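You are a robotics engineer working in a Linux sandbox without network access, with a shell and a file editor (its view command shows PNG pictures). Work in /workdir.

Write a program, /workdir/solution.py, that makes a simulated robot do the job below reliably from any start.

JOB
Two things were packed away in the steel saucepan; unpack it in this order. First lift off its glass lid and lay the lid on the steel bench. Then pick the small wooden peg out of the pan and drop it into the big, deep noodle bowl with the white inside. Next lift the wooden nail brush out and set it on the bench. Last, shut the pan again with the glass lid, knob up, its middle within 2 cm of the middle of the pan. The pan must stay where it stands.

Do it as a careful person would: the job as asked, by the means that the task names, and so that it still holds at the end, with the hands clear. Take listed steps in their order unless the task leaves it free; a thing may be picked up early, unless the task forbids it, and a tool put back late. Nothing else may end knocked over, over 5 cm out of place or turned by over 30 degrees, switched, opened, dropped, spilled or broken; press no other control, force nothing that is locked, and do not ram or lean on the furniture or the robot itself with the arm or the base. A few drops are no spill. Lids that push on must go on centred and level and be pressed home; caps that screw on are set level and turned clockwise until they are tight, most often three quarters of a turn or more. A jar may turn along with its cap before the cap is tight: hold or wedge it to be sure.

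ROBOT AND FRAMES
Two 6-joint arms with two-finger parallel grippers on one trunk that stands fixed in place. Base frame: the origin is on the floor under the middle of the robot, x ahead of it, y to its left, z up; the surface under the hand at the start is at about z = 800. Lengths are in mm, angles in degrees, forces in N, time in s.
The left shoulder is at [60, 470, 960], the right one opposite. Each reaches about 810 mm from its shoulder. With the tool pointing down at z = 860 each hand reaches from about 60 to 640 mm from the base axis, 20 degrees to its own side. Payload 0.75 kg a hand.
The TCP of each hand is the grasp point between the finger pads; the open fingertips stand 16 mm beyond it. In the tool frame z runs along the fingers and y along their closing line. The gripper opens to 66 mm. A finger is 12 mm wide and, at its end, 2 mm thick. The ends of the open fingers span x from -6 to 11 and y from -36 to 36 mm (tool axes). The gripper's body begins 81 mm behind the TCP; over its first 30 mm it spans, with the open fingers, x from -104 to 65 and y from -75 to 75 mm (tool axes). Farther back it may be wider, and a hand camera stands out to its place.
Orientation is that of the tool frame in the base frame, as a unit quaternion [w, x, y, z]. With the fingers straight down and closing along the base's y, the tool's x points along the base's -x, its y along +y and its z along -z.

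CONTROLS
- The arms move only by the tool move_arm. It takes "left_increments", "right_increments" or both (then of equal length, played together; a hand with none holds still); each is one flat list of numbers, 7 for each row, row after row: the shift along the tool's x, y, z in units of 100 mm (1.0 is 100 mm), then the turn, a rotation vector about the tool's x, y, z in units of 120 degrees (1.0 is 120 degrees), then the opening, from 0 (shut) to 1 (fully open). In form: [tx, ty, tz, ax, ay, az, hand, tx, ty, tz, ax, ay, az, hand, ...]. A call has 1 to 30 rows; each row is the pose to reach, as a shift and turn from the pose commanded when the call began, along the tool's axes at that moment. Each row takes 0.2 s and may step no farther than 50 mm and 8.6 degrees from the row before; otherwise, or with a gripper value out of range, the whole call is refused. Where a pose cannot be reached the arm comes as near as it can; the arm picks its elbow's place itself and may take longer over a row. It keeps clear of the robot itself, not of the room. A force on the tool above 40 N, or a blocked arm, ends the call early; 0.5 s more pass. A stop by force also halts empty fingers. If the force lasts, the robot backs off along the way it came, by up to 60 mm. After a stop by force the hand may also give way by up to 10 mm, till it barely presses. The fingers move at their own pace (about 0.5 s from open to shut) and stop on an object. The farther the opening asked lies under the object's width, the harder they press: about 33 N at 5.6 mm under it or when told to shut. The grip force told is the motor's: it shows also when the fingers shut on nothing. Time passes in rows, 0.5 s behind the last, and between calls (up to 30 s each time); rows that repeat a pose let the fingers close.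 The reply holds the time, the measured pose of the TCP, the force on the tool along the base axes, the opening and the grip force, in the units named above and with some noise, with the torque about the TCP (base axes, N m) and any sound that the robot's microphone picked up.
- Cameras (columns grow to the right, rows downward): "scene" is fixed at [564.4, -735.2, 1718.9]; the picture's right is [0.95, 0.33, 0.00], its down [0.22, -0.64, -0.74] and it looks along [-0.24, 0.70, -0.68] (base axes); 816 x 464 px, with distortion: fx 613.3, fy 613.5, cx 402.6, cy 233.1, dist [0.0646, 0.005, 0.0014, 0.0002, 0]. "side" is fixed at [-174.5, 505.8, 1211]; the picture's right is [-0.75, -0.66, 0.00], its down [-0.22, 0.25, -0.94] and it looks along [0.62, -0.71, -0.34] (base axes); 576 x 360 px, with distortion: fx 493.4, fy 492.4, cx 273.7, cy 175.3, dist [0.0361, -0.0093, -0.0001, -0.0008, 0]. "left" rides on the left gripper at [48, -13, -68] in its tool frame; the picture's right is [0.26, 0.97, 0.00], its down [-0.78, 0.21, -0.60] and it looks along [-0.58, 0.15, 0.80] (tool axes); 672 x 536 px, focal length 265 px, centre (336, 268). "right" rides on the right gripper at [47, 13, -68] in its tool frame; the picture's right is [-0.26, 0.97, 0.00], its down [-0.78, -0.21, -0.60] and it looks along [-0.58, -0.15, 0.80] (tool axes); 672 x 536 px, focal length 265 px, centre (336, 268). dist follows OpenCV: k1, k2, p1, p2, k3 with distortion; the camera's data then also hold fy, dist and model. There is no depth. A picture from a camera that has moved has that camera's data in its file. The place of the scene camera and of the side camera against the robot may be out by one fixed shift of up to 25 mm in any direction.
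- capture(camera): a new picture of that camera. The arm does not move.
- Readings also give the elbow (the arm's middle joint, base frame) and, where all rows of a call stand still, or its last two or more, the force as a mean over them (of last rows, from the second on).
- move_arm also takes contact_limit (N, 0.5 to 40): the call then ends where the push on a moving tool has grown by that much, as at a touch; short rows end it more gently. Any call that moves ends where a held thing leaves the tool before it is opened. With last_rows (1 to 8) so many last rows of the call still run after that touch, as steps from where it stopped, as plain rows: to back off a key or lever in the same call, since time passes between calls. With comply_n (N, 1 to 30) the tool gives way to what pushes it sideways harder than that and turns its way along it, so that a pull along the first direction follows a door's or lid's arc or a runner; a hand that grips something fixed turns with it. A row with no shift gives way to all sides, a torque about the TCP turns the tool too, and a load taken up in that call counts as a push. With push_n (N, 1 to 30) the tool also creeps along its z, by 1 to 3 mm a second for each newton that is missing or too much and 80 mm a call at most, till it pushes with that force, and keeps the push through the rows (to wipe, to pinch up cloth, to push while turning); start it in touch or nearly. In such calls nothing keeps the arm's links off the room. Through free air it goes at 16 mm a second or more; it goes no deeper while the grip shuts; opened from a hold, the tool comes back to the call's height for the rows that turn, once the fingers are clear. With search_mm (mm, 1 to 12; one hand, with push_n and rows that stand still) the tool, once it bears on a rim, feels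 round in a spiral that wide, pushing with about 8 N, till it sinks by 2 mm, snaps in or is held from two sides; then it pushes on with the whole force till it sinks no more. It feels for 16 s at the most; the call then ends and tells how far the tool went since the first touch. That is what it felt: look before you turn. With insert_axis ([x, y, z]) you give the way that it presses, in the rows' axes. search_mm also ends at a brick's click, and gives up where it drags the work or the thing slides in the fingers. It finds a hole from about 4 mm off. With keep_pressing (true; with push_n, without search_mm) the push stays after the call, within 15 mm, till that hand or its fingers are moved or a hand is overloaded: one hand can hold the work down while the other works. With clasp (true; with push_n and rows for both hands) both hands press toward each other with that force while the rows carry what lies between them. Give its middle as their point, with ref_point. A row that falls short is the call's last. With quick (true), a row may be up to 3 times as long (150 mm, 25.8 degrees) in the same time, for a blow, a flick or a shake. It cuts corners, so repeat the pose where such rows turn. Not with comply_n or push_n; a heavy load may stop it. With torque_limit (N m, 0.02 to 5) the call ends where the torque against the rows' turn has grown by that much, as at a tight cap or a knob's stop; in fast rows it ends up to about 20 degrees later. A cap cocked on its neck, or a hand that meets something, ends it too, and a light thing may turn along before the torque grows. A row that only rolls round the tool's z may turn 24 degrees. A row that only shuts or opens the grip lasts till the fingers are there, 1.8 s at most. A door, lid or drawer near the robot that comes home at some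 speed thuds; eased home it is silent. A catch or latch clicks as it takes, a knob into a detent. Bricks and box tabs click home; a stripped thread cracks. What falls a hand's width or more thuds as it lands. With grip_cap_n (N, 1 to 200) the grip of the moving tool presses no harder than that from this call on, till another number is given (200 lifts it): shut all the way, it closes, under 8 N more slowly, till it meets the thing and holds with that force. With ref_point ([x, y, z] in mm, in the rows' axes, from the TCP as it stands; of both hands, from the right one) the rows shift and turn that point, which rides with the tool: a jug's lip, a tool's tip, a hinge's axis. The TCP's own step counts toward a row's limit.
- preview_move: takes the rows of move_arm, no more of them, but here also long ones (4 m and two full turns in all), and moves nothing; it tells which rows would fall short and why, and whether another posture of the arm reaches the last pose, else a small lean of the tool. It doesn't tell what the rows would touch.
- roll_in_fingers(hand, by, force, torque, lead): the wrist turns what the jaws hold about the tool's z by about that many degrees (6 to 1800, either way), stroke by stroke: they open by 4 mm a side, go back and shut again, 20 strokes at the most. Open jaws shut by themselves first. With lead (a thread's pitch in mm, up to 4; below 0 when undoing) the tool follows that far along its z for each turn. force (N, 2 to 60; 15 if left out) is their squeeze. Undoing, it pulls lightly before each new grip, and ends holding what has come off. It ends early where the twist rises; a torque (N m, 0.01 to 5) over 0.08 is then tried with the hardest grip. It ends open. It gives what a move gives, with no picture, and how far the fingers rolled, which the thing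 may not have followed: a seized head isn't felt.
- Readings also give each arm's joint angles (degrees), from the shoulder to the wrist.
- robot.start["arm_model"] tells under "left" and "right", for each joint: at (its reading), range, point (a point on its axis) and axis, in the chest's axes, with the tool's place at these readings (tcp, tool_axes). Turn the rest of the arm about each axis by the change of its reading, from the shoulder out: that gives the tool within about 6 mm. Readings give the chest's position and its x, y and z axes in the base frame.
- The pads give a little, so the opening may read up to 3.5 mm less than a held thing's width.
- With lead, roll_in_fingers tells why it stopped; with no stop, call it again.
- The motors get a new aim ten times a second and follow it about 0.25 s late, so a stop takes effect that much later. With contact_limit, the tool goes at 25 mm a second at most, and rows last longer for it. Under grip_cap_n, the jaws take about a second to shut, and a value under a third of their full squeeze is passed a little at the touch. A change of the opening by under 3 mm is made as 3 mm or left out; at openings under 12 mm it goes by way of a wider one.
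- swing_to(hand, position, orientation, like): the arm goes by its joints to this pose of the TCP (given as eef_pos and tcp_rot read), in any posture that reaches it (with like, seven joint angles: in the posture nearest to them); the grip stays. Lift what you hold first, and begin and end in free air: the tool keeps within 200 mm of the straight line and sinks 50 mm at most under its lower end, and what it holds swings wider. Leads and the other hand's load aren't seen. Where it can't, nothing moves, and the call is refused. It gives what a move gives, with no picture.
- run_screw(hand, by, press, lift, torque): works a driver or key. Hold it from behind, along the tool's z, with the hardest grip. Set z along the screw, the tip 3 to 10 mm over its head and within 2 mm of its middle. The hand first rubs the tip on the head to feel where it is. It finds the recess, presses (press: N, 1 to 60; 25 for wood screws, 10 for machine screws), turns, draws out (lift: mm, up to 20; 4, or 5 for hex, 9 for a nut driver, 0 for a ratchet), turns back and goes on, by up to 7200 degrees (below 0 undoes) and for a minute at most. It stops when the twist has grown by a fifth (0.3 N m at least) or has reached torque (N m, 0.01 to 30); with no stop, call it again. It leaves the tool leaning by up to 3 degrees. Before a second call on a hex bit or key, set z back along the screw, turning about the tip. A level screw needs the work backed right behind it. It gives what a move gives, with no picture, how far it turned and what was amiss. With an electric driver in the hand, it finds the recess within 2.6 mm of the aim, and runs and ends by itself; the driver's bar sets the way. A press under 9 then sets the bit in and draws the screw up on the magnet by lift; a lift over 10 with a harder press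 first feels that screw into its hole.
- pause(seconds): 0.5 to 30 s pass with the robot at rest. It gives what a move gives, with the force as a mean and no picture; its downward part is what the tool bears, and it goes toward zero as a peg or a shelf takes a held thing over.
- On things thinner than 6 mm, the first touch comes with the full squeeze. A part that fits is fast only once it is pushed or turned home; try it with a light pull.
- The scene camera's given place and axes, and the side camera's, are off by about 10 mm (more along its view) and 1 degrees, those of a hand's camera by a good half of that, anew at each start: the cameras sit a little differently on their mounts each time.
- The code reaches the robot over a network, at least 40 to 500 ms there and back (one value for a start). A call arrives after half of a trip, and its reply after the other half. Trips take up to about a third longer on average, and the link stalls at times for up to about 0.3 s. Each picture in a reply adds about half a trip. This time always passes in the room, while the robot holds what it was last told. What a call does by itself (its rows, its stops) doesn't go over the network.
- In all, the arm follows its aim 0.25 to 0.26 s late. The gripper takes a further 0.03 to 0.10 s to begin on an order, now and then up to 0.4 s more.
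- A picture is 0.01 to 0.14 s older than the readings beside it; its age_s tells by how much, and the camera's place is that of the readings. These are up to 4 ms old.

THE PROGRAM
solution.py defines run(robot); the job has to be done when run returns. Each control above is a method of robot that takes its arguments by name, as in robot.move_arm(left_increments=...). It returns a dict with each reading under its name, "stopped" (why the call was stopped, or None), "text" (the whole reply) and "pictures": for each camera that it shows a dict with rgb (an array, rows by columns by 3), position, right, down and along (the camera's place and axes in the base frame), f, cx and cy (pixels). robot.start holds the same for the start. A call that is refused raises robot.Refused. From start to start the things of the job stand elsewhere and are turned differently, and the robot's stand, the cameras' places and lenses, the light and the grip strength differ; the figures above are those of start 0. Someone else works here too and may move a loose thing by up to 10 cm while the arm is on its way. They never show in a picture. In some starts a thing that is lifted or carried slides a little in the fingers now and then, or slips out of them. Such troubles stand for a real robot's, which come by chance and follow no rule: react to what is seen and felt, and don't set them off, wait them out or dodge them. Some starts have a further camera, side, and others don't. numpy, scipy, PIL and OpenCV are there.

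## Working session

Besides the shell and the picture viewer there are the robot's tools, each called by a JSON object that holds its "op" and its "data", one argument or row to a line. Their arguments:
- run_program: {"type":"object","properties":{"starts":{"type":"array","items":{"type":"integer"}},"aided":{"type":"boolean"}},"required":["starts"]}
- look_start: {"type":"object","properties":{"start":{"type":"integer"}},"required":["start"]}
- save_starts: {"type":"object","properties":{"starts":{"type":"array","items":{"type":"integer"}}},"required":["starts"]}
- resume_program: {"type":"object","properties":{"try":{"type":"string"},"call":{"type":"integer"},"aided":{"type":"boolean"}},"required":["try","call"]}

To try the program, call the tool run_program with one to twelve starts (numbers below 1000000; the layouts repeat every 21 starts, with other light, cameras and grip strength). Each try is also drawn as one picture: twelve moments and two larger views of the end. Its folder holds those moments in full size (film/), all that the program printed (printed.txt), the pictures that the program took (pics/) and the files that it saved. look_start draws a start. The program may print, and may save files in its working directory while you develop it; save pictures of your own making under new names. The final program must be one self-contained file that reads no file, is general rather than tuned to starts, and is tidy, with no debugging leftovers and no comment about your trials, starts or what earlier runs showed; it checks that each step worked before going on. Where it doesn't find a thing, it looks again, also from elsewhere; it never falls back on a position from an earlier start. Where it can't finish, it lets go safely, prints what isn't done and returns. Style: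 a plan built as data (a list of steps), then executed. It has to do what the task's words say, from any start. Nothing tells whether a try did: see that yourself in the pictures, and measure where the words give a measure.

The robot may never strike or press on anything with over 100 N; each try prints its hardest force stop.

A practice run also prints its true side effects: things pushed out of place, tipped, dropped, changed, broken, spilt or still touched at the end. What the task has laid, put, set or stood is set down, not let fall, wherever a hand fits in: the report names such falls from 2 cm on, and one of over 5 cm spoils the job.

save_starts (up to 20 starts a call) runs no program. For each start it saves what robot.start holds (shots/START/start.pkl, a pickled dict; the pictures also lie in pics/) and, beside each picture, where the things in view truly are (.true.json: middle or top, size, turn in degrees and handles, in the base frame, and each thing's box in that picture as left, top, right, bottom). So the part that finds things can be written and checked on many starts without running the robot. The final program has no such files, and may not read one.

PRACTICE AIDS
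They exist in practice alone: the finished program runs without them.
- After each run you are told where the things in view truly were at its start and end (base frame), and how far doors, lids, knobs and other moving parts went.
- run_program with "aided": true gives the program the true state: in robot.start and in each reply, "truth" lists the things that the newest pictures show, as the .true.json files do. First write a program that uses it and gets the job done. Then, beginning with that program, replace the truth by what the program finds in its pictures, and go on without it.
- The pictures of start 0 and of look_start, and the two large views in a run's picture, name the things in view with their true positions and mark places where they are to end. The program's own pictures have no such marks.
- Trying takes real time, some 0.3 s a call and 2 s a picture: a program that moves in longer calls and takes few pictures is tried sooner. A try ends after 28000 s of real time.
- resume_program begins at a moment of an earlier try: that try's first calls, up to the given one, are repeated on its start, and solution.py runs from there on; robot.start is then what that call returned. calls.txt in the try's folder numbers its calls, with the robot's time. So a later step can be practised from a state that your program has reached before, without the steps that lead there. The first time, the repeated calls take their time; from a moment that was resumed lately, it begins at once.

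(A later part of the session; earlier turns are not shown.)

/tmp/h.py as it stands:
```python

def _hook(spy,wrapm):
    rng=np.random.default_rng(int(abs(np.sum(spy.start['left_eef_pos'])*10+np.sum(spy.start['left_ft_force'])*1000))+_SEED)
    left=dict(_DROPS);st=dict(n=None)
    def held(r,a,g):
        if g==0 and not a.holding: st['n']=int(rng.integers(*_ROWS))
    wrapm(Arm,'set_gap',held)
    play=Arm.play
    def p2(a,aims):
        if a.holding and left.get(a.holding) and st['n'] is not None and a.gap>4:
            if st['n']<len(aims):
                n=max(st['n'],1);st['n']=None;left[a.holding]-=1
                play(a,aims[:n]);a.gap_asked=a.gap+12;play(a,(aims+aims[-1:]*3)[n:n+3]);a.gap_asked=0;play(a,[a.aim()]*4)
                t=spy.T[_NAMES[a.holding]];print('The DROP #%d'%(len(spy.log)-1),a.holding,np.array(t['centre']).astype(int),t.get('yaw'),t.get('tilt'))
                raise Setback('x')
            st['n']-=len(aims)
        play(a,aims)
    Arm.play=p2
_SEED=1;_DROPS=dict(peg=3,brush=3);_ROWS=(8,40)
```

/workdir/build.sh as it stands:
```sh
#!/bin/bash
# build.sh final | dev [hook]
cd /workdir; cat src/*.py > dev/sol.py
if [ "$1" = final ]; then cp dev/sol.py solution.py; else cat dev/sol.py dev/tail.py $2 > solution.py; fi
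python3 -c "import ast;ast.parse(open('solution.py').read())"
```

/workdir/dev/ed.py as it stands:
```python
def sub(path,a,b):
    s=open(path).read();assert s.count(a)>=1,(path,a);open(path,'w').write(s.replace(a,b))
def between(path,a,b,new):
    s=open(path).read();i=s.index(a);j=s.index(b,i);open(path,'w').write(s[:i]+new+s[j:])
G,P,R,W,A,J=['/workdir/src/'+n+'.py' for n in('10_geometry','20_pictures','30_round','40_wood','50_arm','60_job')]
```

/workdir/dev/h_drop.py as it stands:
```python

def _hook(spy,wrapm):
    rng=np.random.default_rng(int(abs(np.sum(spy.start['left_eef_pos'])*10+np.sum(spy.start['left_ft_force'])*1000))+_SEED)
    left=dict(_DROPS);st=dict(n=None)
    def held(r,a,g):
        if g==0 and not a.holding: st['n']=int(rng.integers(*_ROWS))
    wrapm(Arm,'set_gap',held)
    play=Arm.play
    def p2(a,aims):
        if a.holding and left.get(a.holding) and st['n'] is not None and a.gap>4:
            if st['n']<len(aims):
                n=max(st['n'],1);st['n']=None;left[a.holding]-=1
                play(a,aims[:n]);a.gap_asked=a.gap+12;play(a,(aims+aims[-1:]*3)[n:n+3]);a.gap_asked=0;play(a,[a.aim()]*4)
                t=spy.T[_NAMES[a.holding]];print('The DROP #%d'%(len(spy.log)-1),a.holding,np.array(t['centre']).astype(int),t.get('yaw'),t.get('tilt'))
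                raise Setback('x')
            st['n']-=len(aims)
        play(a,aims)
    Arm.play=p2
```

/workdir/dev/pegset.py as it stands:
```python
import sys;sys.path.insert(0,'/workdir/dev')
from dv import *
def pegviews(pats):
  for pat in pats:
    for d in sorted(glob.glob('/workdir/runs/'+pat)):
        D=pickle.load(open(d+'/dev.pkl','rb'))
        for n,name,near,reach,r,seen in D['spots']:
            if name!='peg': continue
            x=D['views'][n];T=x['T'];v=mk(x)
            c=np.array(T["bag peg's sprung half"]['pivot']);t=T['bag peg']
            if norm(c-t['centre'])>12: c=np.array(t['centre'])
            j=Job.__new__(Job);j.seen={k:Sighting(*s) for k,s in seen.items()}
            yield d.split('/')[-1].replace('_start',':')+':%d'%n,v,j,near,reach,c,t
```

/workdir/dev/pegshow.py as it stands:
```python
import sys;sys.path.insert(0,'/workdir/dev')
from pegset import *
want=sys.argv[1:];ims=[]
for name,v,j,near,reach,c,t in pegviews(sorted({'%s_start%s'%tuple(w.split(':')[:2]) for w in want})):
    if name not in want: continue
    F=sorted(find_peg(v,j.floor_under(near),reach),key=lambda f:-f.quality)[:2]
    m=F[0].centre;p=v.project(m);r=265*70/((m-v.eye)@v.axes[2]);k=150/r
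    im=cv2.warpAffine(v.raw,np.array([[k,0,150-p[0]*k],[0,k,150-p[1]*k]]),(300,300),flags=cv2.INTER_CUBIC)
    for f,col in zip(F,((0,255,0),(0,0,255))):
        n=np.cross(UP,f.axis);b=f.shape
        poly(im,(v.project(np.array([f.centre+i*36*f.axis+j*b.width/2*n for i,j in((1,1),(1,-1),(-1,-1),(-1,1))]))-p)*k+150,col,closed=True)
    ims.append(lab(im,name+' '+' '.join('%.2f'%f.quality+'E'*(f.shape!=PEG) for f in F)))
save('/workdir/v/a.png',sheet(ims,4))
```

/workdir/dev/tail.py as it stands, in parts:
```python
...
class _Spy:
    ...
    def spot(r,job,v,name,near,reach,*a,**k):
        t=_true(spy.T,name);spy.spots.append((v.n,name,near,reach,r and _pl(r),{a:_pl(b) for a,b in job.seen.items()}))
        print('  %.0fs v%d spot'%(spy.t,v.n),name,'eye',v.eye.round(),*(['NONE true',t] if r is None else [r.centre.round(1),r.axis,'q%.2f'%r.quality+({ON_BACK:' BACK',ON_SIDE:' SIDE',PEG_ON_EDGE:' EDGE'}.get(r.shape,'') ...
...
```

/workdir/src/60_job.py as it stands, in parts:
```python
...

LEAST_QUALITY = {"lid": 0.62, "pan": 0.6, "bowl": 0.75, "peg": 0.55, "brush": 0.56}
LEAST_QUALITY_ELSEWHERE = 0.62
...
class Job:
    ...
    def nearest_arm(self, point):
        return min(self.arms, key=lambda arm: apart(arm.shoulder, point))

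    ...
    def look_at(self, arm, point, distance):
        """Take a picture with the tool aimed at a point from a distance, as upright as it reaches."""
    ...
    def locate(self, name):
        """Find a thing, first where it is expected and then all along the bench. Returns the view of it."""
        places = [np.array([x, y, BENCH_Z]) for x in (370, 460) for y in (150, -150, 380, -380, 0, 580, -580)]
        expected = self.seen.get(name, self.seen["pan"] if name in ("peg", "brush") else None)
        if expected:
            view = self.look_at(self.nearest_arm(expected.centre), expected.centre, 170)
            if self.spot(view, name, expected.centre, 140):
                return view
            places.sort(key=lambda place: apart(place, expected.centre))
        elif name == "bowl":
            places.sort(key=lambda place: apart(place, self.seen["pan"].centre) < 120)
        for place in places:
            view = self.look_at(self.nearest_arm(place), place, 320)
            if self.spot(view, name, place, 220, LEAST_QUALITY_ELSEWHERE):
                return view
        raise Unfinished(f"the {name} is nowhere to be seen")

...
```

```bash
cd /workdir && python3 - <<'E'
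import sys;sys.path.insert(0,'dev')
from ed import *
sub(J,'"peg": 0.55','"peg": 0.52')
sub(J,'''            view = self.look_at(self.nearest_arm(expected.centre), expected.centre, 170)
            if self.spot(view, name, expected.centre, 140):
                return view
''','''            for aside in ([0, 0, 0], [30, 45, 0], [-20, -45, 30]):
                view = self.look_at(self.nearest_arm(expected.centre), expected.centre + aside, 170)
                if self.spot(view, name, expected.centre, 140):
                    return view
''')
E
(cat dev/h_drop.py; echo "_SEED=1;_DROPS=dict(peg=3,brush=2);_ROWS=(8,40)") > /tmp/h.py; ./build.sh dev /tmp/h.py; cat dev/ev.py; cat dev/tail.py | head -80
```

```text
import sys;sys.path.insert(0,'/workdir/dev')
from dv import *
N={'lid':'saucepan lid','pan':'saucepan','peg':'bag peg','brush':'nail brush','bowl':'noodle bowl'}
def events(d,names=N):
    D=pickle.load(open(d+'/dev.pkl','rb'));last={};st={};prev={}
    print('==',d.split('/')[-1])
    for i,(n,k,r) in enumerate(D['log']):
        prev=st;st={**st,**r}
        side='right' if 'right_increments' in k or k.get('camera')=='right' else 'left'
        for t in r.get('truth') or []:
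            nm=[a for a in N if N[a]==t['name']];nm=nm[0] if nm else t['name']
            if nm not in N: continue
            c=np.array(t['centre'])
            if nm in last and norm(c-last[nm])>=(1.9 if nm in('pan','bowl') else 4):
                P=np.array(st[side+'_eef_pos']);g=st[side+'_grip_force'];R=qR(st[side+'_tcp_rot'])
                if not(g>5 and norm(P-c)<45):
                    print(' #%d %.0fs'%(i+1,st['time']),nm,(c-last[nm]).astype(int),'->',c.astype(int),'yaw',t.get('yaw'),'tilt',t.get('tilt'),'|',side[0],'z%d'%prev.get(side+'_eef_pos',[0,0,0])[2],P.astype(int),'yaw %.0f lean %.0f'%(hand_yaw(R),angle_between(R[:,2],-UP)),'gap',st[side+'_finger_gap'],(r.get('stopped') or '')[:20])
                last[nm]=c
            last.setdefault(nm,c)
if __name__=='__main__':
    for a in sys.argv[1:]:
        for d in sorted(glob.glob('/workdir/runs/'+a)): events(d)


# ======== development wrapper
import pickle, traceback, sys, io
np.set_printoptions(precision=2, suppress=True, linewidth=200)
_NAMES={'lid':'saucepan lid','pan':'saucepan','peg':'bag peg','brush':'nail brush','bowl':'noodle bowl'}
class _Spy:
    def __init__(s,r):
        s.r=r;s.start=r.start;s.Refused=r.Refused;s.log=[('start',{},r.start)];s.T={};s.t=r.start.get('time',0);s.spots=[];s.views=[];s.note(r.start)
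    def note(s,r):
        for t in r.get('truth') or []: s.T[t['name']]=t
        s.t=r.get('time',s.t)
    def __getattr__(s,n):
        def f(**k):
            r=getattr(s.r,n)(**k);s.log.append((n,k,{a:b for a,b in r.items() if a!='pictures'}));s.note(r)
            for l in r['text'].split('\n'):
                if not l.startswith(('left_','right_','time','chest','taken','stops so','left joints','right joints')): print('   !!',s.t,l[:260])
            return r
        return f
def _true(T,name):
    t=T.get(_NAMES[name])
    if not t: return None
    if name=='lid': return np.array(t['handles'][0])+[0,0,1]
    c=np.array(t['centre'])
    if name=='pan': return at_height(c-79.6*direction(t['yaw']),809)
    if name=='peg': return np.array(T["bag peg's sprung half"]['pivot'])+[0,0,5]
    if name=='bowl': return at_height(c,885)
    return c+[0,0,17]
_pl=lambda r:(*r[:3],r[3] if type(r[3])==int else None)
_run=run
def run(robot):
    spy=_Spy(robot);out=io.StringIO();so=sys.stdout;sys.stdout=out
    def wrapm(cls,n,after=None,before=None):
        f=getattr(cls,n)
        def g(*a,**k):
            if before: before(*a,**k)
            r=f(*a,**k)
            if after: after(r,*a,**k)
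            return r
        setattr(cls,n,g)
    def vinit(r,v,pic,*a): v.raw=pic['rgb']
    wrapm(View,'__init__',vinit)
    def look(v,arm,*a):
        v.n=len(spy.views);spy.views.append(dict(png=cv2.imencode('.png',v.raw)[1],eye=v.eye,axes=v.axes,clear=np.packbits(v.clear>.5),side=arm.side,pos=arm.position,rot=arm.rotation,gap=arm.gap,holding=arm.holding,T=dict(spy.T),t=spy.t))
    wrapm(Arm,'look',look)
    def spot(r,job,v,name,near,reach,*a,**k):
        t=_true(spy.T,name);spy.spots.append((v.n,name,near,reach,r and _pl(r),{a:_pl(b) for a,b in job.seen.items()}))
        print('  %.0fs v%d spot'%(spy.t,v.n),name,'eye',v.eye.round(),*(['NONE true',t] if r is None else [r.centre.round(1),r.axis,'q%.2f'%r.quality+({ON_BACK:' BACK',ON_SIDE:' SIDE',PEG_ON_EDGE:' EDGE'}.get(r.shape,'')),'' if t is None else 'err %s'%(r.centre-t).round(1)]))
    wrapm(Job,'spot',spot)
    wrapm(Arm,'move',lambda r,a,p,*x,**k:print('      mv',a.side[0],'%.0fs'%spy.t,np.round(p),'miss',(a.position-p).round(1),'yaw %.0f lean %.0f'%(hand_yaw(a.rotation),angle_between(a.rotation[:,2],-UP)),'F',a.force,'gap',a.gap))
    wrapm(Arm,'nudge',lambda r,a,s:print('      nd',s,a.position,'F',a.force,'gap',a.gap))
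    wrapm(Arm,'touch_down',lambda r,a,*x,**k:print('  touch',r,a.position))
    wrapm(Arm,'set_gap',lambda r,a,g,*x,**k:print('  gap',g,'->',a.gap,a.position,'yaw %.0f lean %.0f'%(hand_yaw(a.rotation),angle_between(a.rotation[:,2],-UP)),'F',a.force))
    for n in('bench_spot','relay_spot','place_of'): wrapm(Job,n,lambda r,*a,n=n,**k:print('  v%d'%(len(spy.views)-1),n,r))
    wrapm(Job,'withdraw',lambda r,j:print('mounts',[((a.mount[0]-a.stated_mount[0]).round(1),round(float(a.mount_quality),2)) for a in j.arms]))
    wrapm(Arm,'true_up',lambda r,a,*x:print('  tilt',a.side,a.tilt))
    fr=fit_round
    def fr2(v,rings,*a,**k):
        r=fr(v,rings,*a,**k)
        if sys._getframe(1).f_code.co_name not in('find_round','<listcomp>'): print('    v%d fit'%v.n,len(rings),r.centre.round(1),r.axis,'q%.2f'%r.quality)
        return r
    globals()['fit_round']=fr2
    if '_hook' in globals(): _hook(spy,wrapm)
    try: _run(spy)
    except Exception: print('CRASH',traceback.format_exc())
    finally:
        sys.stdout=so;open('trace.txt','w').write(out.getvalue())
        pickle.dump(dict(log=spy.log[1:],views=spy.views,spots=spy.spots),open('dev.pkl','wb'))
        print('\n'.join(l[:110] for l in out.getvalue().split('\n') if l!='Trying again: x' and l.startswith(('CRASH','Trying','Stopped','Not done','The '))))
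```

{"op": "run_program", "data": {
  "starts": [23,24,26,25,28,31],
  "aided": true
}}

```text
start 23: the program ran to its end; ended at 579 s after 365 calls; force stops 0; side effects: none; picture: runs/021_start23/film.png
truly, at the start (base frame, mm): saucepan lid middle [323.0, 150.0, 920.0], turned 0.0 degrees; steel bench top [420.0, -50.0, 800.0], turned -90.0 degrees; bag peg middle [300.0, 154.0, 813.0], turned -90.0 degrees; noodle bowl middle [328.0, -165.0, 842.0], turned 7.0 degrees; nail brush middle [351.0, 150.0, 828.0], turned -90.0 degrees; saucepan middle [409.0, 150.0, 858.0], turned 0.0 degrees; mug middle [550.0, 275.0, 847.0], turned -70.0 degrees; bag peg's sprung half middle [305.0, 146.0, 813.0], turned to -0.0 degrees (shut 0.0, open 15.0); tumbler middle [550.0, 150.0, 846.0], turned -90.0 degrees; teapot lid middle [570.0, -58.0, 903.0], turned 80.0 degrees; handleless tea cup middle [535.0, 65.0, 839.0], turned -90.0 degrees; mug middle [610.0, 390.0, 847.0], turned -120.0 degrees; toaster cancel button middle [650.0, 220.0, 838.0], slid to -0.0 (shut 0.0, open 2.0); teapot middle [570.0, -60.0, 847.0], turned 80.0 degrees; toaster browning dial middle [647.0, 160.0, 838.0], turned to 100.0 degrees (shut 0.0, open 250.0); toaster lever middle [756.0, 190.0, 926.0], slid to -0.0 (shut 0.0, open 76.0)
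truly, at the end (base frame, mm): saucepan lid middle [317.0, 146.0, 920.0], turned -1.0 degrees; steel bench top [420.0, -50.0, 800.0], turned -90.0 degrees; bag peg middle [330.0, -167.0, 825.0], turned -63.0 degrees; noodle bowl middle [328.0, -165.0, 842.0], turned 7.0 degrees; nail brush middle [358.0, 666.0, 817.0], turned -4.0 degrees; saucepan middle [402.0, 145.0, 858.0], turned -1.0 degrees; slice of bread middle [379.0, -580.0, 813.0]; bread plate middle [380.0, -580.0, 808.0], turned -90.0 degrees; bag peg's sprung half middle [328.0, -163.0, 816.0], turned to -0.0 degrees (shut 0.0, open 15.0); mug middle [550.0, 275.0, 847.0], turned -70.0 degrees; mug middle [610.0, 390.0, 847.0], turned -120.0 degrees
truly, parts that move: bag peg's sprung half turns from 0 (shut) to 15 (open) degrees: -0 at the start, -0 to -0 on the way, -0 at the end; toaster cancel button slides from 0 (shut) to 2 (open) mm: -0 at the start, -0 to -0 on the way, -0 at the end; toaster browning dial turns from 0 (shut) to 250 (open) degrees: 100 at the start, 100 to 100 on the way, 100 at the end; toaster lever slides from 0 (shut) to 76 (open) mm: -0 at the start, -0 to -0 on the way, -0 at the end; microwave door turns from 0 (shut) to 100 (open) degrees: 0 at the start, 0 to 0 on the way, 0 at the end; rice cooker heat dial turns from 210 (shut) to 0 (open) degrees: 210 at the start, 210 to 210 on the way, 210 at the end; kitchen scale tare button slides from 0 (shut) to 2 (open) mm: -0 at the start, -0 to -0 on the way, -0 at the end; top bench unit drawer slides from 0 (shut) to 605 (open) mm: 0 at the start, 0 to 0 on the way, 0 at the end
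The DROP #87 peg [289 154 812] -89.0 3
The DROP #111 peg [287 138 819] -7.0 90
The DROP #144 peg [287 138 819] -8.0 89
The DROP #215 brush [341 157 827] -92.0 3
The DROP #246 brush [449 326 817] 17.0 180
The nail brush is on the bench, but not on its bristles

start 24: the program ran to its end; ended at 516 s after 285 calls; force stops 1, the hardest at 40 N; side effects: none; picture: runs/021_start24/film.png
truly, at the start (base frame, mm): saucepan lid middle [323.0, 150.0, 920.0], turned 0.0 degrees; steel bench top [420.0, -50.0, 800.0], turned -90.0 degrees; bag peg middle [300.0, 154.0, 813.0], turned -90.0 degrees; noodle bowl middle [360.0, -121.0, 842.0], turned 77.0 degrees; nail brush middle [351.0, 150.0, 828.0], turned -90.0 degrees; saucepan middle [409.0, 150.0, 858.0], turned 0.0 degrees; bag peg's sprung half middle [305.0, 146.0, 813.0], turned to -0.0 degrees (shut 0.0, open 15.0); teapot lid middle [570.0, -58.0, 903.0], turned 80.0 degrees; handleless tea cup middle [535.0, 65.0, 839.0], turned -90.0 degrees; teapot middle [570.0, -60.0, 847.0], turned 80.0 degrees; tumbler middle [550.0, 150.0, 846.0], turned -90.0 degrees; mug middle [550.0, 275.0, 847.0], turned -70.0 degrees
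truly, at the end (base frame, mm): saucepan lid middle [368.0, 426.0, 829.0], turned 0.0 degrees; steel bench top [420.0, -50.0, 800.0], turned -90.0 degrees; bag peg middle [254.0, 183.0, 811.0], turned -28.0 degrees; noodle bowl middle [360.0, -121.0, 842.0], turned 77.0 degrees; nail brush middle [339.0, 152.0, 827.0], turned -89.0 degrees; saucepan middle [396.0, 152.0, 857.0], turned 0.0 degrees; slice of bread middle [379.0, -580.0, 813.0]; bread plate middle [380.0, -580.0, 808.0], turned -90.0 degrees; bag peg's sprung half middle [259.0, 174.0, 811.0], turned to -0.0 degrees (shut 0.0, open 15.0); mug middle [550.0, 275.0, 847.0], turned -70.0 degrees; microwave door middle [628.0, -654.0, 941.0], turned to 0.0 degrees (shut 0.0, open 100.0); mug middle [610.0, 390.0, 847.0], turned -120.0 degrees
truly, parts that move: bag peg's sprung half turns from 0 (shut) to 15 (open) degrees: -0 at the start, -0 to -0 on the way, -0 at the end; microwave door turns from 0 (shut) to 100 (open) degrees: 0 at the start, 0 to 0 on the way, 0 at the end; toaster browning dial turns from 0 (shut) to 250 (open) degrees: 100 at the start, 100 to 100 on the way, 100 at the end; toaster cancel button slides from 0 (shut) to 2 (open) mm: -0 at the start, -0 to -0 on the way, -0 at the end; rice cooker heat dial turns from 210 (shut) to 0 (open) degrees: 210 at the start, 210 to 210 on the way, 210 at the end; kettle switch turns from 0 (shut) to 14 (open) degrees: 0 at the start, 0 to 0 on the way, 0 at the end
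The DROP #85 peg [296 113 819] -2.0 90
The DROP #121 peg [291 114 819] -4.0 90
The DROP #151 peg [268 179 811] -31.0 177
Trying again: the peg is not in the fingers
Trying again: the peg is not in the fingers
Trying again: stopped in row 1 (left hand): the force on the tool passed its limit at 40 N (the readings are f
Trying again: the peg is not in the fingers
Trying again: the peg is not in the fingers
Trying again: the peg is not in the fingers
Not done: drop the peg into the bowl; set the nail brush on the bench; shut the pan with the lid

start 26: the program ran to its end; ended at 519 s after 284 calls; force stops 0; side effects: nail brush tipped; nail brush on the floor; nail brush was dropped, not set down; picture: runs/021_start26/film.png
truly, at the start (base frame, mm): saucepan lid middle [323.0, 200.0, 920.0], turned 0.0 degrees; steel bench top [420.0, 0.0, 800.0], turned -90.0 degrees; bag peg middle [300.0, 204.0, 813.0], turned -90.0 degrees; noodle bowl middle [349.0, -45.0, 842.0], turned -104.0 degrees; nail brush middle [351.0, 200.0, 828.0], turned -90.0 degrees; saucepan middle [409.0, 200.0, 858.0], turned 0.0 degrees; bag peg's sprung half middle [305.0, 196.0, 813.0], turned to -0.0 degrees (shut 0.0, open 15.0); teapot lid middle [570.0, -8.0, 903.0], turned 80.0 degrees; teapot middle [570.0, -10.0, 847.0], turned 80.0 degrees; handleless tea cup middle [535.0, 115.0, 839.0], turned -90.0 degrees; mug middle [550.0, 325.0, 847.0], turned -70.0 degrees; tumbler middle [550.0, 200.0, 846.0], turned -90.0 degrees
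truly, at the end (base frame, mm): saucepan lid middle [374.0, 492.0, 829.0], turned 1.0 degrees; steel bench top [420.0, 0.0, 800.0], turned -90.0 degrees; bag peg middle [357.0, -45.0, 820.0], turned -147.0 degrees; noodle bowl middle [349.0, -45.0, 842.0], turned -104.0 degrees; nail brush middle [278.0, 37.0, 17.0], turned 110.0 degrees; saucepan middle [409.0, 195.0, 858.0], turned -1.0 degrees; slice of bread middle [379.0, -530.0, 813.0]; bread plate middle [380.0, -530.0, 808.0], turned -90.0 degrees; mug middle [550.0, 325.0, 847.0], turned -70.0 degrees; microwave door middle [628.0, -604.0, 941.0], turned to 0.0 degrees (shut 0.0, open 100.0); dish cloth middle [392.0, -772.0, 801.0], its own corners [[265.0, -642.0, 802.0], [260.0, -889.0, 801.0], [510.0, -896.0, 801.0], [515.0, -649.0, 802.0]], 100% lying open; mug middle [610.0, 440.0, 847.0], turned -120.0 degrees
truly, parts that move: bag peg's sprung half turns from 0 (shut) to 15 (open) degrees: -0 at the start, -0 to 2.9 on the way, -0 at the end; microwave door turns from 0 (shut) to 100 (open) degrees: 0 at the start, 0 to 0 on the way, 0 at the end; toaster browning dial turns from 0 (shut) to 250 (open) degrees: 100 at the start, 100 to 100 on the way, 100 at the end; toaster cancel button slides from 0 (shut) to 2 (open) mm: -0 at the start, -0 to -0 on the way, -0 at the end; rice cooker heat dial turns from 210 (shut) to 0 (open) degrees: 210 at the start, 210 to 210 on the way, 210 at the end; kettle switch turns from 0 (shut) to 14 (open) degrees: 0 at the start, 0 to 0 on the way, 0 at the end; second bench unit drawer slides from 0 (shut) to 605 (open) mm: 0 at the start, 0 to 0 on the way, 0 at the end; kettle lid turns from 0 (shut) to 82 (open) degrees: -0 at the start, -0 to -0 on the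 way, -0 at the end
The DROP #85 peg [287 207 812] -92.0 3
The DROP #108 peg [289 213 812] -93.0 3
The DROP #137 peg [314 158 814] -146.0 3
The DROP #211 brush [253 346 817] 117.0 180
The DROP #245 brush [278  37  17] 110.0 77
Stopped: the brush is nowhere to be seen
Not done: set the nail brush on the bench; shut the pan with the lid

start 25: the program ran to its end; ended at 468 s after 269 calls; force stops 0; side effects: none; picture: runs/021_start25/film.png
truly, at the start (base frame, mm): saucepan lid middle [323.0, 150.0, 920.0], turned 0.0 degrees; steel bench top [420.0, -50.0, 800.0], turned -90.0 degrees; bag peg middle [300.0, 154.0, 813.0], turned -90.0 degrees; noodle bowl middle [323.0, -146.0, 842.0], turned -156.0 degrees; nail brush middle [351.0, 150.0, 828.0], turned -90.0 degrees; saucepan middle [409.0, 150.0, 858.0], turned 0.0 degrees; bag peg's sprung half middle [305.0, 146.0, 813.0], turned to -0.0 degrees (shut 0.0, open 15.0); tumbler middle [550.0, 150.0, 846.0], turned -90.0 degrees; teapot lid middle [570.0, -58.0, 903.0], turned 80.0 degrees; handleless tea cup middle [535.0, 65.0, 839.0], turned -90.0 degrees; mug middle [550.0, 275.0, 847.0], turned -70.0 degrees; teapot middle [570.0, -60.0, 847.0], turned 80.0 degrees; toaster browning dial middle [647.0, 160.0, 838.0], turned to 100.0 degrees (shut 0.0, open 250.0); toaster cancel button middle [650.0, 220.0, 838.0], slid to -0.0 (shut 0.0, open 2.0)
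truly, at the end (base frame, mm): saucepan lid middle [370.0, 445.0, 829.0], turned 2.0 degrees; steel bench top [420.0, -50.0, 800.0], turned -90.0 degrees; bag peg middle [319.0, -144.0, 819.0], turned 27.0 degrees; noodle bowl middle [323.0, -146.0, 842.0], turned -156.0 degrees; nail brush middle [351.0, 150.0, 828.0], turned -90.0 degrees; saucepan middle [409.0, 150.0, 858.0], turned 0.0 degrees; slice of bread middle [379.0, -580.0, 813.0]; bread plate middle [380.0, -580.0, 808.0], turned -90.0 degrees; mug middle [550.0, 275.0, 847.0], turned -70.0 degrees; bag peg's sprung half middle [328.0, -144.0, 818.0], turned to -0.0 degrees (shut 0.0, open 15.0); microwave door middle [628.0, -654.0, 941.0], turned to 0.0 degrees (shut 0.0, open 100.0); mug middle [610.0, 390.0, 847.0], turned -120.0 degrees
truly, parts that move: bag peg's sprung half turns from 0 (shut) to 15 (open) degrees: -0 at the start, -0 to -0 on the way, -0 at the end; toaster browning dial turns from 0 (shut) to 250 (open) degrees: 100 at the start, 100 to 100 on the way, 100 at the end; toaster cancel button slides from 0 (shut) to 2 (open) mm: -0 at the start, -0 to -0 on the way, -0 at the end; microwave door turns from 0 (shut) to 100 (open) degrees: 0 at the start, 0 to 0 on the way, 0 at the end; rice cooker heat dial turns from 210 (shut) to 0 (open) degrees: 210 at the start, 210 to 210 on the way, 210 at the end; top bench unit drawer slides from 0 (shut) to 605 (open) mm: 0 at the start, 0 to 0 on the way, 0 at the end; kettle switch turns from 0 (shut) to 14 (open) degrees: 0 at the start, 0 to 0 on the way, 0 at the end; kitchen scale tare button slides from 0 (shut) to 2 (open) mm: -0 at the start, -0 to -0 on the way, -0 at the end
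The DROP #86 peg [293 154 813] -90.0 3
The DROP #114 peg [285 154 812] -93.0 3
The DROP #147 peg [291 133 812] -61.0 177
Trying again: the peg is no longer where it was
Trying again: the peg is no longer where it was
Trying again: the peg is no longer where it was
Trying again: the peg is no longer where it was
Trying again: the peg is no longer where it was
Not done: drop the peg into the bowl; set the nail brush on the bench; shut the pan with the lid

start 28: the program ran to its end; ended at 748 s after 390 calls; force stops 0; side effects: nail brush tipped; nail brush was dropped, not set down; picture: runs/021_start28/film.png
truly, at the start (base frame, mm): saucepan lid middle [323.0, 150.0, 920.0], turned 0.0 degrees; steel bench top [420.0, -50.0, 800.0], turned -90.0 degrees; bag peg middle [300.0, 154.0, 813.0], turned -90.0 degrees; noodle bowl middle [328.0, -125.0, 842.0], turned -117.0 degrees; nail brush middle [351.0, 150.0, 828.0], turned -90.0 degrees; saucepan middle [409.0, 150.0, 858.0], turned 0.0 degrees; bag peg's sprung half middle [305.0, 146.0, 813.0], turned to -0.0 degrees (shut 0.0, open 15.0); teapot lid middle [570.0, -58.0, 903.0], turned 80.0 degrees; tumbler middle [550.0, 150.0, 846.0], turned -90.0 degrees; handleless tea cup middle [535.0, 65.0, 839.0], turned -90.0 degrees; mug middle [550.0, 275.0, 847.0], turned -70.0 degrees; teapot middle [570.0, -60.0, 847.0], turned 80.0 degrees; toaster browning dial middle [647.0, 160.0, 838.0], turned to 100.0 degrees (shut 0.0, open 250.0); toaster cancel button middle [650.0, 220.0, 838.0], slid to -0.0 (shut 0.0, open 2.0); mug middle [610.0, 390.0, 847.0], turned -120.0 degrees
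truly, at the end (base frame, mm): saucepan lid middle [368.0, 409.0, 829.0], turned 0.0 degrees; steel bench top [420.0, -50.0, 800.0], turned -90.0 degrees; bag peg middle [326.0, -130.0, 819.0], turned 23.0 degrees; noodle bowl middle [328.0, -125.0, 842.0], turned -117.0 degrees; nail brush middle [113.0, 145.0, 64.0], turned 127.0 degrees; saucepan middle [407.0, 149.0, 858.0], turned 0.0 degrees; slice of bread middle [379.0, -580.0, 813.0]; bread plate middle [380.0, -580.0, 808.0], turned -90.0 degrees; mug middle [550.0, 275.0, 847.0], turned -70.0 degrees; mug middle [610.0, 390.0, 847.0], turned -120.0 degrees; bag peg's sprung half middle [331.0, -122.0, 818.0], turned to -0.0 degrees (shut 0.0, open 15.0); microwave door middle [628.0, -654.0, 941.0], turned to 0.0 degrees (shut 0.0, open 100.0)
truly, parts that move: bag peg's sprung half turns from 0 (shut) to 15 (open) degrees: -0 at the start, -0 to -0 on the way, -0 at the end; toaster browning dial turns from 0 (shut) to 250 (open) degrees: 100 at the start, 100 to 100 on the way, 100 at the end; toaster cancel button slides from 0 (shut) to 2 (open) mm: -0 at the start, -0 to -0 on the way, -0 at the end; microwave door turns from 0 (shut) to 100 (open) degrees: 0 at the start, 0 to 0 on the way, 0 at the end; rice cooker heat dial turns from 210 (shut) to 0 (open) degrees: 210 at the start, 210 to 210 on the way, 210 at the end; kettle switch turns from 0 (shut) to 14 (open) degrees: 0 at the start, 0 to 0 on the way, 0 at the end; kettle lid turns from 0 (shut) to 82 (open) degrees: -0 at the start, -0 to -0 on the way, -0 at the end; soap dispenser pump slides from 0 (shut) to 13 (open) mm: -0 at the start, -0 to -0 on the way, -0 at the end
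The DROP #84 peg [292 148 813] -90.0 3
The DROP #115 peg [287 150 812] -89.0 3
The DROP #144 peg [284 151 812] -89.0 3
The DROP #215 brush [346 160 828] -91.0 3
The DROP #249 brush [113 145  64] 127.0 90
Trying again: the brush is no longer where it was
Trying again: the brush is no longer where it was
Trying again: the brush is no longer where it was
Trying again: the brush is no longer where it was
Trying again: the brush is no longer where it was
Trying again: the brush is no longer where it was
Trying again: the brush is no longer where it was
Not done: set the nail brush on the bench; shut the pan with the lid

start 31: the program ran to its end; ended at 549 s after 310 calls; force stops 0; side effects: none; picture: runs/021_start31/film.png
truly, at the start (base frame, mm): saucepan lid middle [323.0, 150.0, 920.0], turned 0.0 degrees; steel bench top [420.0, -50.0, 800.0], turned -90.0 degrees; bag peg middle [300.0, 154.0, 813.0], turned -90.0 degrees; noodle bowl middle [313.0, -244.0, 842.0], turned -10.0 degrees; nail brush middle [351.0, 150.0, 828.0], turned -90.0 degrees; saucepan middle [409.0, 150.0, 858.0], turned 0.0 degrees; bag peg's sprung half middle [305.0, 146.0, 813.0], turned to -0.0 degrees (shut 0.0, open 15.0); mug middle [550.0, 275.0, 847.0], turned -70.0 degrees; tumbler middle [550.0, 150.0, 846.0], turned -90.0 degrees; teapot lid middle [570.0, -58.0, 903.0], turned 80.0 degrees; handleless tea cup middle [535.0, 65.0, 839.0], turned -90.0 degrees; teapot middle [570.0, -60.0, 847.0], turned 80.0 degrees; toaster cancel button middle [650.0, 220.0, 838.0], slid to -0.0 (shut 0.0, open 2.0); toaster browning dial middle [647.0, 160.0, 838.0], turned to 100.0 degrees (shut 0.0, open 250.0); mug middle [610.0, 390.0, 847.0], turned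 -120.0 degrees; toaster lever middle [756.0, 190.0, 926.0], slid to -0.0 (shut 0.0, open 76.0)
truly, at the end (base frame, mm): saucepan lid middle [372.0, 446.0, 829.0], turned 3.0 degrees; steel bench top [420.0, -50.0, 800.0], turned -90.0 degrees; bag peg middle [294.0, 68.0, 810.0], turned -117.0 degrees; noodle bowl middle [313.0, -244.0, 842.0], turned -10.0 degrees; nail brush middle [364.0, 121.0, 822.0], turned -92.0 degrees; saucepan middle [404.0, 109.0, 849.0], turned -8.0 degrees; slice of bread middle [379.0, -580.0, 813.0]; bread plate middle [380.0, -580.0, 808.0], turned -90.0 degrees; mug middle [550.0, 275.0, 847.0], turned -70.0 degrees; microwave door middle [628.0, -654.0, 941.0], turned to 0.0 degrees (shut 0.0, open 100.0)
truly, parts that move: bag peg's sprung half turns from 0 (shut) to 15 (open) degrees: -0 at the start, -0 to -0 on the way, -0 at the end; toaster cancel button slides from 0 (shut) to 2 (open) mm: -0 at the start, -0 to -0 on the way, -0 at the end; toaster browning dial turns from 0 (shut) to 250 (open) degrees: 100 at the start, 100 to 100 on the way, 100 at the end; toaster lever slides from 0 (shut) to 76 (open) mm: -0 at the start, -0 to -0 on the way, -0 at the end; microwave door turns from 0 (shut) to 100 (open) degrees: 0 at the start, 0 to 0 on the way, 0 at the end; rice cooker heat dial turns from 210 (shut) to 0 (open) degrees: 210 at the start, 210 to 210 on the way, 210 at the end; kitchen scale tare button slides from 0 (shut) to 2 (open) mm: -0 at the start, -0 to -0 on the way, -0 at the end; kettle switch turns from 0 (shut) to 14 (open) degrees: 0 at the start, 0 to 0 on the way, 0 at the end
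The DROP #101 peg [285 157 812] -92.0 3
The DROP #138 peg [306 100 813] -101.0 3
Trying again: the peg is not in the fingers
Trying again: the peg is not in the fingers
Trying again: the peg is not in the fingers
Trying again: the peg is not in the fingers
Trying again: the peg is no longer where it was
Trying again: the peg is no longer where it was
Trying again: the peg is no longer where it was
Not done: drop the peg into the bowl; set the nail brush on the bench; shut the pan with the lid
```

```bash
cd /workdir && grep -v "mv \|nd " runs/021_start25/trace.txt | awk '/DROP #147/{f=1} f' | head -40 | cut -c1-170
```

```text
The DROP #147 peg [291 133 812] -61.0 177
Trying again: x
  gap 0 -> 0.0 [ 289.7   92.7 1006.3] yaw -141 lean 8 F [-5.3  9.4 -1.7]
  gap 32.0 -> 32.0 [ 289.9   92.3 1006.3] yaw -141 lean 8 F [-5.1  7.7 -0.5]
  245s v25 spot peg eye [ 224.  123. 1224.] [298.6 135.4 815. ] [-0.89 -0.46 -0.  ] q0.77 err [ 7.6  6.4 -3. ]
  254s v26 spot pan eye [ 325.  164. 1012.] [331.9 145.2 808.7] [-0.05 -0.01  1.  ] q0.98 err [ 2.5 -4.8 -0.3]
  254s v26 spot brush eye [ 325.  164. 1012.] [354.4 143.1 843.7] [0.1  0.99 0.  ] q0.75 err [ 3.4 -6.9 -1.3]
  254s v26 spot peg eye [ 325.  164. 1012.] [294.9 129.8 816.9] [-0.92 -0.4  -0.  ] q0.78 err [ 3.9  0.8 -1.1]
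  257s v27 spot peg eye [333. 160. 919.] [293.6 129.4 816.6] [-0.93 -0.38 -0.  ] q0.79 err [ 2.6  0.4 -1.4]
  touch True [291.1 127.8 822.2]
  gap 0 -> 14.4 [290.2 128.2 822.9] yaw -158 lean 8 F [ 4.9 -6.2  0.5]
  291s v28 spot bowl eye [ 232.  -48. 1089.] [ 319.3 -148.8  883. ] [-0.02 -0.02  1.  ] q0.91 err [-3.7 -2.8 -2. ]
  295s v29 spot bowl eye [273. -73. 982.] [ 317.2 -151.7  883.8] [-0.02 -0.02  1.  ] q0.87 err [-5.8 -5.7 -1.2]
  298s v30 spot bowl eye [271. -72. 899.] NONE true [ 323. -146.  885.]
  gap 32.0 -> 32.3 [ 309.4 -131.4  873.7] yaw -68 lean 36 F [ 0.8 -0.5  4.8]
  311s v31 spot peg eye [ 278. -139. 1100.] NONE true [ 323. -144.  824.]
  313s v32 spot peg eye [ 305.  -94. 1097.] NONE true [ 323. -144.  824.]
  315s v33 spot peg eye [ 253. -187. 1125.] NONE true [ 323. -144.  824.]
  318s v34 spot peg eye [ 302. -169. 1188.] [ 583.1 -133.1  825. ] [-0.83  0.56  0.  ] q0.73 err [260.1  10.9   1. ]
  v34 place_of bench
  322s v35 spot peg eye [ 473. -168. 1043.] NONE true [ 323. -144.  824.]
  324s v36 spot peg eye [ 485. -139. 1037.] NONE true [ 323. -144.  824.]
  326s v37 spot peg eye [ 469. -197. 1068.] NONE true [ 323. -144.  824.]
  329s v38 spot peg eye [ 351. -190. 1175.] [ 587.4 -125.   810. ] [-0.81  0.59  0.  ] q0.67 err [264.4  19.  -14. ]
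  341s v39 spot peg eye [ 501. -183. 1020.] NONE true [ 323. -144.  824.]
Trying again: the peg is no longer where it was
  352s v40 spot peg eye [ 475. -165. 1054.] NONE true [ 323. -144.  824.]
  354s v41 spot peg eye [ 482. -138. 1033.] NONE true [ 323. -144.  824.]
  357s v42 spot peg eye [ 473. -188. 1055.] NONE true [ 323. -144.  824.]
  360s v43 spot peg eye [ 355. -188. 1174.] [ 587.1 -125.   810. ] [-0.79  0.61  0.  ] q0.65 err [264.1  19.  -14. ]
  371s v44 spot peg eye [ 498. -184. 1021.] NONE true [ 323. -144.  824.]
Trying again: the peg is no longer where it was
  381s v45 spot peg eye [ 478. -159. 1050.] NONE true [ 323. -144.  824.]
  384s v46 spot peg eye [ 481. -137. 1027.] NONE true [ 323. -144.  824.]
  387s v47 spot peg eye [ 472. -189. 1063.] NONE true [ 323. -144.  824.]
  390s v48 spot peg eye [ 354. -191. 1176.] [ 587.  -124.8  810. ] [-0.8  0.6  0. ] q0.65 err [264.   19.2 -14. ]
  401s v49 spot peg eye [ 499. -184. 1018.] NONE true [ 323. -144.  824.]
Trying again: the peg is no longer where it was
  410s v50 spot peg eye [ 475. -160. 1049.] NONE true [ 323. -144.  824.]
  412s v51 spot peg eye [ 480. -139. 1033.] NONE true [ 323. -144.  824.]
```

```bash
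cd /workdir && grep -v "mv \|nd \|spot pan\|spot brush" runs/021_start31/trace.txt | awk '/DROP #138/{f=1} f' | head -24 | cut -c1-170; grep -v "mv \|nd \|spot pan\|spot brush" runs/021_start24/trace.txt | awk '/DROP #151/{f=1} f' | head -16 | cut -c1-170; python3 dev/ev.py '021*' | grep '==\| pan' | cut -c1-150
```

```text
The DROP #138 peg [306 100 813] -101.0 3
Trying again: x
  gap 0 -> 0.0 [332.8  53.7 961.5] yaw -139 lean 15 F [-3.3  5.8  0.7]
  gap 32.0 -> 32.0 [332.9  53.6 961.5] yaw -139 lean 15 F [-3.9  6.4  2.4]
  235s v24 spot peg eye [ 250.   94. 1183.] [318.7  89.4 810. ] [ 0.98 -0.22 -0.  ] q0.60 err [11.7 -6.6 -8. ]
  v25 relay_spot (array([409.99, -80.  , 800.  ]), (108.11738805203836, 288.11738805203834))
  258s v26 spot peg eye [ 362.  138. 1020.] [300.6  90.6 816.8] [ 0.95 -0.3  -0.  ] q0.70 err [-6.4 -5.4 -1.2]
  262s v27 spot peg eye [369. 120. 924.] [297.3  92.3 815.6] [ 0.94 -0.33 -0.  ] q0.61 err [-9.7 -3.7 -2.4]
  touch True [301.7  98.5 825.9]
  gap 0 -> 0.0 [301.4  99.2 827. ] yaw 161 lean 20 F [ 6.7 -8.7  0.3]
Trying again: the peg is not in the fingers
  gap 0 -> 0.0 [301.4  99.3 827. ] yaw 161 lean 20 F [ 5.8 -7.2 -0.4]
  gap 32.0 -> 32.0 [300.8 100.  827. ] yaw 161 lean 20 F [-0.3 -1.5 -2.1]
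  298s v28 spot peg eye [ 248.   80. 1068.] NONE true [307.  91. 818.]
  300s v29 spot peg eye [ 278.  124. 1053.] [307.   88.3 815.7] [ 0.93 -0.37 -0.  ] q0.70 err [ 0.  -2.7 -2.3]
  v30 relay_spot (array([396.88, -50.  , 800.  ]), (111.28843123711943, 291.2884312371194))
  326s v31 spot peg eye [ 366.  127. 1019.] [301.2  87.7 814.7] [ 0.92 -0.4  -0.  ] q0.85 err [-5.8 -3.3 -3.3]
  330s v32 spot peg eye [376. 116. 920.] [294.4  90.  814.3] [ 0.9  -0.43 -0.  ] q0.71 err [-12.6  -1.   -3.7]
  334s v33 spot peg eye [369. 117. 918.] [295.4  89.7 813.9] [ 0.91 -0.42 -0.  ] q0.75 err [-11.6  -1.3  -4.1]
  touch True [298.9  98.9 823.9]
  gap 0 -> 0.0 [298.5  97.9 826.9] yaw 155 lean 20 F [ 5.3 -7.7 -3.1]
Trying again: the peg is not in the fingers
  gap 0 -> 0.0 [298.4  98.  826.9] yaw 155 lean 20 F [ 4.3 -6.8 -3.6]
  gap 32.0 -> 32.0 [298.2  98.2 827. ] yaw 155 lean 20 F [ 2.7 -4.7 -4.5]
The DROP #151 peg [268 179 811] -31.0 177
Trying again: x
  gap 0 -> 0.0 [ 293.6  101.3 1001. ] yaw -166 lean 15 F [-4.6  6.5 -0.2]
  gap 30.0 -> 30.0 [ 293.7  101.1 1001. ] yaw -166 lean 15 F [ 4.8 -5.5  3.4]
  279s v25 spot peg eye [ 216.  131. 1230.] [266.7 178.  818.4] [-0.49 -0.87 -0.  ] q0.78 err [-3.3  3.   2.4]
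  287s v26 spot peg eye [ 352.  198. 1018.] [265.5 174.4 817.8] [-0.49 -0.87 -0.  ] q0.91 err [-4.5 -0.6  1.8]
  290s v27 spot peg eye [321. 204. 930.] [267.9 175.  817.8] [-0.48 -0.87 -0.  ] q0.84 err [-2.1  0.   1.8]
  touch True [274.8 167.2 830.4]
  gap 0 -> 0.0 [275.7 166.5 834. ] yaw -119 lean 20 F [-6.4  6.9  0.5]
Trying again: the peg is not in the fingers
  gap 0 -> 0.0 [275.9 166.3 834.1] yaw -119 lean 20 F [-7.6  6.6 -0.5]
  gap 32.0 -> 32.0 [275.8 166.4 834.1] yaw -119 lean 20 F [ 1.  -2.4  0.5]
  316s v28 spot peg eye [ 222.  159. 1070.] [266.4 179.8 818.1] [-0.47 -0.88 -0.  ] q0.72 err [-1.6  2.8  2.1]
  322s v29 spot peg eye [ 319.   87. 1012.] [267.3 178.1 817.5] [-0.46 -0.89 -0.  ] q0.83 err [-0.7  1.1  1.5]
  325s v30 spot peg eye [294. 102. 923.] [267.5 179.3 817.6] [-0.46 -0.89 -0.  ] q0.61 err [-0.5  2.3  1.6]
  touch True [276.5 173.1 829.4]
== 021_start23
 #158 253s pan [-2 -2  0] -> [407 148 858] yaw 0.0 tilt 3 | l z845 [284 145 838] yaw -175 lean 2 gap 29.8 
 #160 255s pan [-2 -1  0] -> [405 147 858] yaw 0.0 tilt 3 | l z836 [283 146 832] yaw -175 lean 2 gap 29.8 
 #166 261s pan [-2 -1  0] -> [403 146 858] yaw -1.0 tilt 3 | l z823 [282 146 823] yaw -176 lean 2 gap 30.0 
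== 021_start24
 #119 202s pan [-2  0  0] -> [407 150 858] yaw 0.0 tilt 3 | l z831 [290 119 939] yaw 173 lean 12 gap 9.3 
 #215 383s pan [-3 -1  0] -> [404 149 858] yaw 0.0 tilt 3 | l z831 [275 165 834] yaw -117 lean 20 gap 2.0 stopped in row 1 (le
 #256 460s pan [-7  3 -1] -> [397 152 857] yaw 0.0 tilt 3 | l z830 [272 172 833] yaw 63 lean 20 gap 0.0 
== 021_start25
== 021_start26
 #161 282s pan [ 0 -3  0] -> [409 197 858] yaw 0.0 tilt 3 | l z825 [305 158 825] yaw -58 lean 16 gap 31.7 
 #162 283s pan [ 0 -2  0] -> [409 195 858] yaw 0.0 tilt 3 | l z825 [306 157 825] yaw -58 lean 16 gap 31.7 
== 021_start28
 #141 238s pan [-2  0  0] -> [407 150 858] yaw 0.0 tilt 3 | l z825 [283 151 826] yaw -177 lean 2 gap 14.1 
== 021_start31
 #170 283s pan [-2  0  0] -> [407 150 858] yaw 0.0 tilt 3 | l z826 [301  99 827] yaw 162 lean 16 gap 0.0 
 #234 406s pan [ 1 -3  0] -> [408 147 858] yaw 0.0 tilt 3 | l z824 [300  94 823] yaw 155 lean 16 gap 31.9 
 #240 415s pan [-3 -5  0] -> [405 142 858] yaw 0.0 tilt 3 | l z823 [298  93 826] yaw 155 lean 17 gap 0.0 
 #270 471s pan [ 0 -4  0] -> [405 138 858] yaw 0.0 tilt 3 | l z827 [304  81 828] yaw -26 lean 22 gap 0.0 
 #272 473s pan [ -1 -29  -9] -> [404 109 849] yaw -8.0 tilt 0 | l z828 [304  82 828] yaw -26 lean 22 gap 32.0 
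```

```bash
cd /workdir && python3 dev/pegshow.py 021:25:31 021:25:32 021:25:33 021:25:34 021:31:27 021:31:29 021:24:27 021:24:28; cat dev/crop.py | head -20; cat dev/show.py
```

```text
import sys;sys.path.insert(0,'/workdir/dev')
from dv import *
ims=[]
for d in sorted(glob.glob('/workdir/runs/'+sys.argv[1])):
    D=pickle.load(open(d+'/dev.pkl','rb'));k=0
    for n,x in enumerate(D['views']):
        t=x['T'].get('bag peg')
        if not t or x['holding'] or not int(sys.argv[2])<t['tilt']<int(sys.argv[3]): continue
        c=np.array(x['T']["bag peg's sprung half"]['pivot']);v=mk(x)
        if norm(v.eye-c)>300 or not v.shows(c[None])[0]: continue
        p=v.project(c);r=265*50/((c-v.eye)@v.axes[2])
        im=cv2.warpAffine(v.raw,np.array([[120/r,0,120-p[0]*120/r],[0,120/r,120-p[1]*120/r]]),(240,240),flags=cv2.INTER_CUBIC)
        ims.append(lab(im,d[-2:]+':%d'%n));k+=1
        if k==int(sys.argv[4]): break
save('/workdir/v/a.png',sheet(ims,5))
import sys;sys.path.insert(0,'/workdir/dev')
from dv import *
ims=[]
for a in sys.argv[1:]:
    r,s,ns=a.split(':');D=dev((int(r),s))
    for n in map(int,ns.split(',')):
        v=mk(D['views'][n]);im=v.raw.copy()
        for k,name,near,reach,res,seen in D['spots']:
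            if k==n: draw(v,im,name,res)
        ims.append(lab(im,'%s:%d'%(s,n)))
c=2 if len(ims)<5 else 3
save('/workdir/v/a.png',sheet(ims,min(c,len(ims)),min(1400,672*len(ims))))
```

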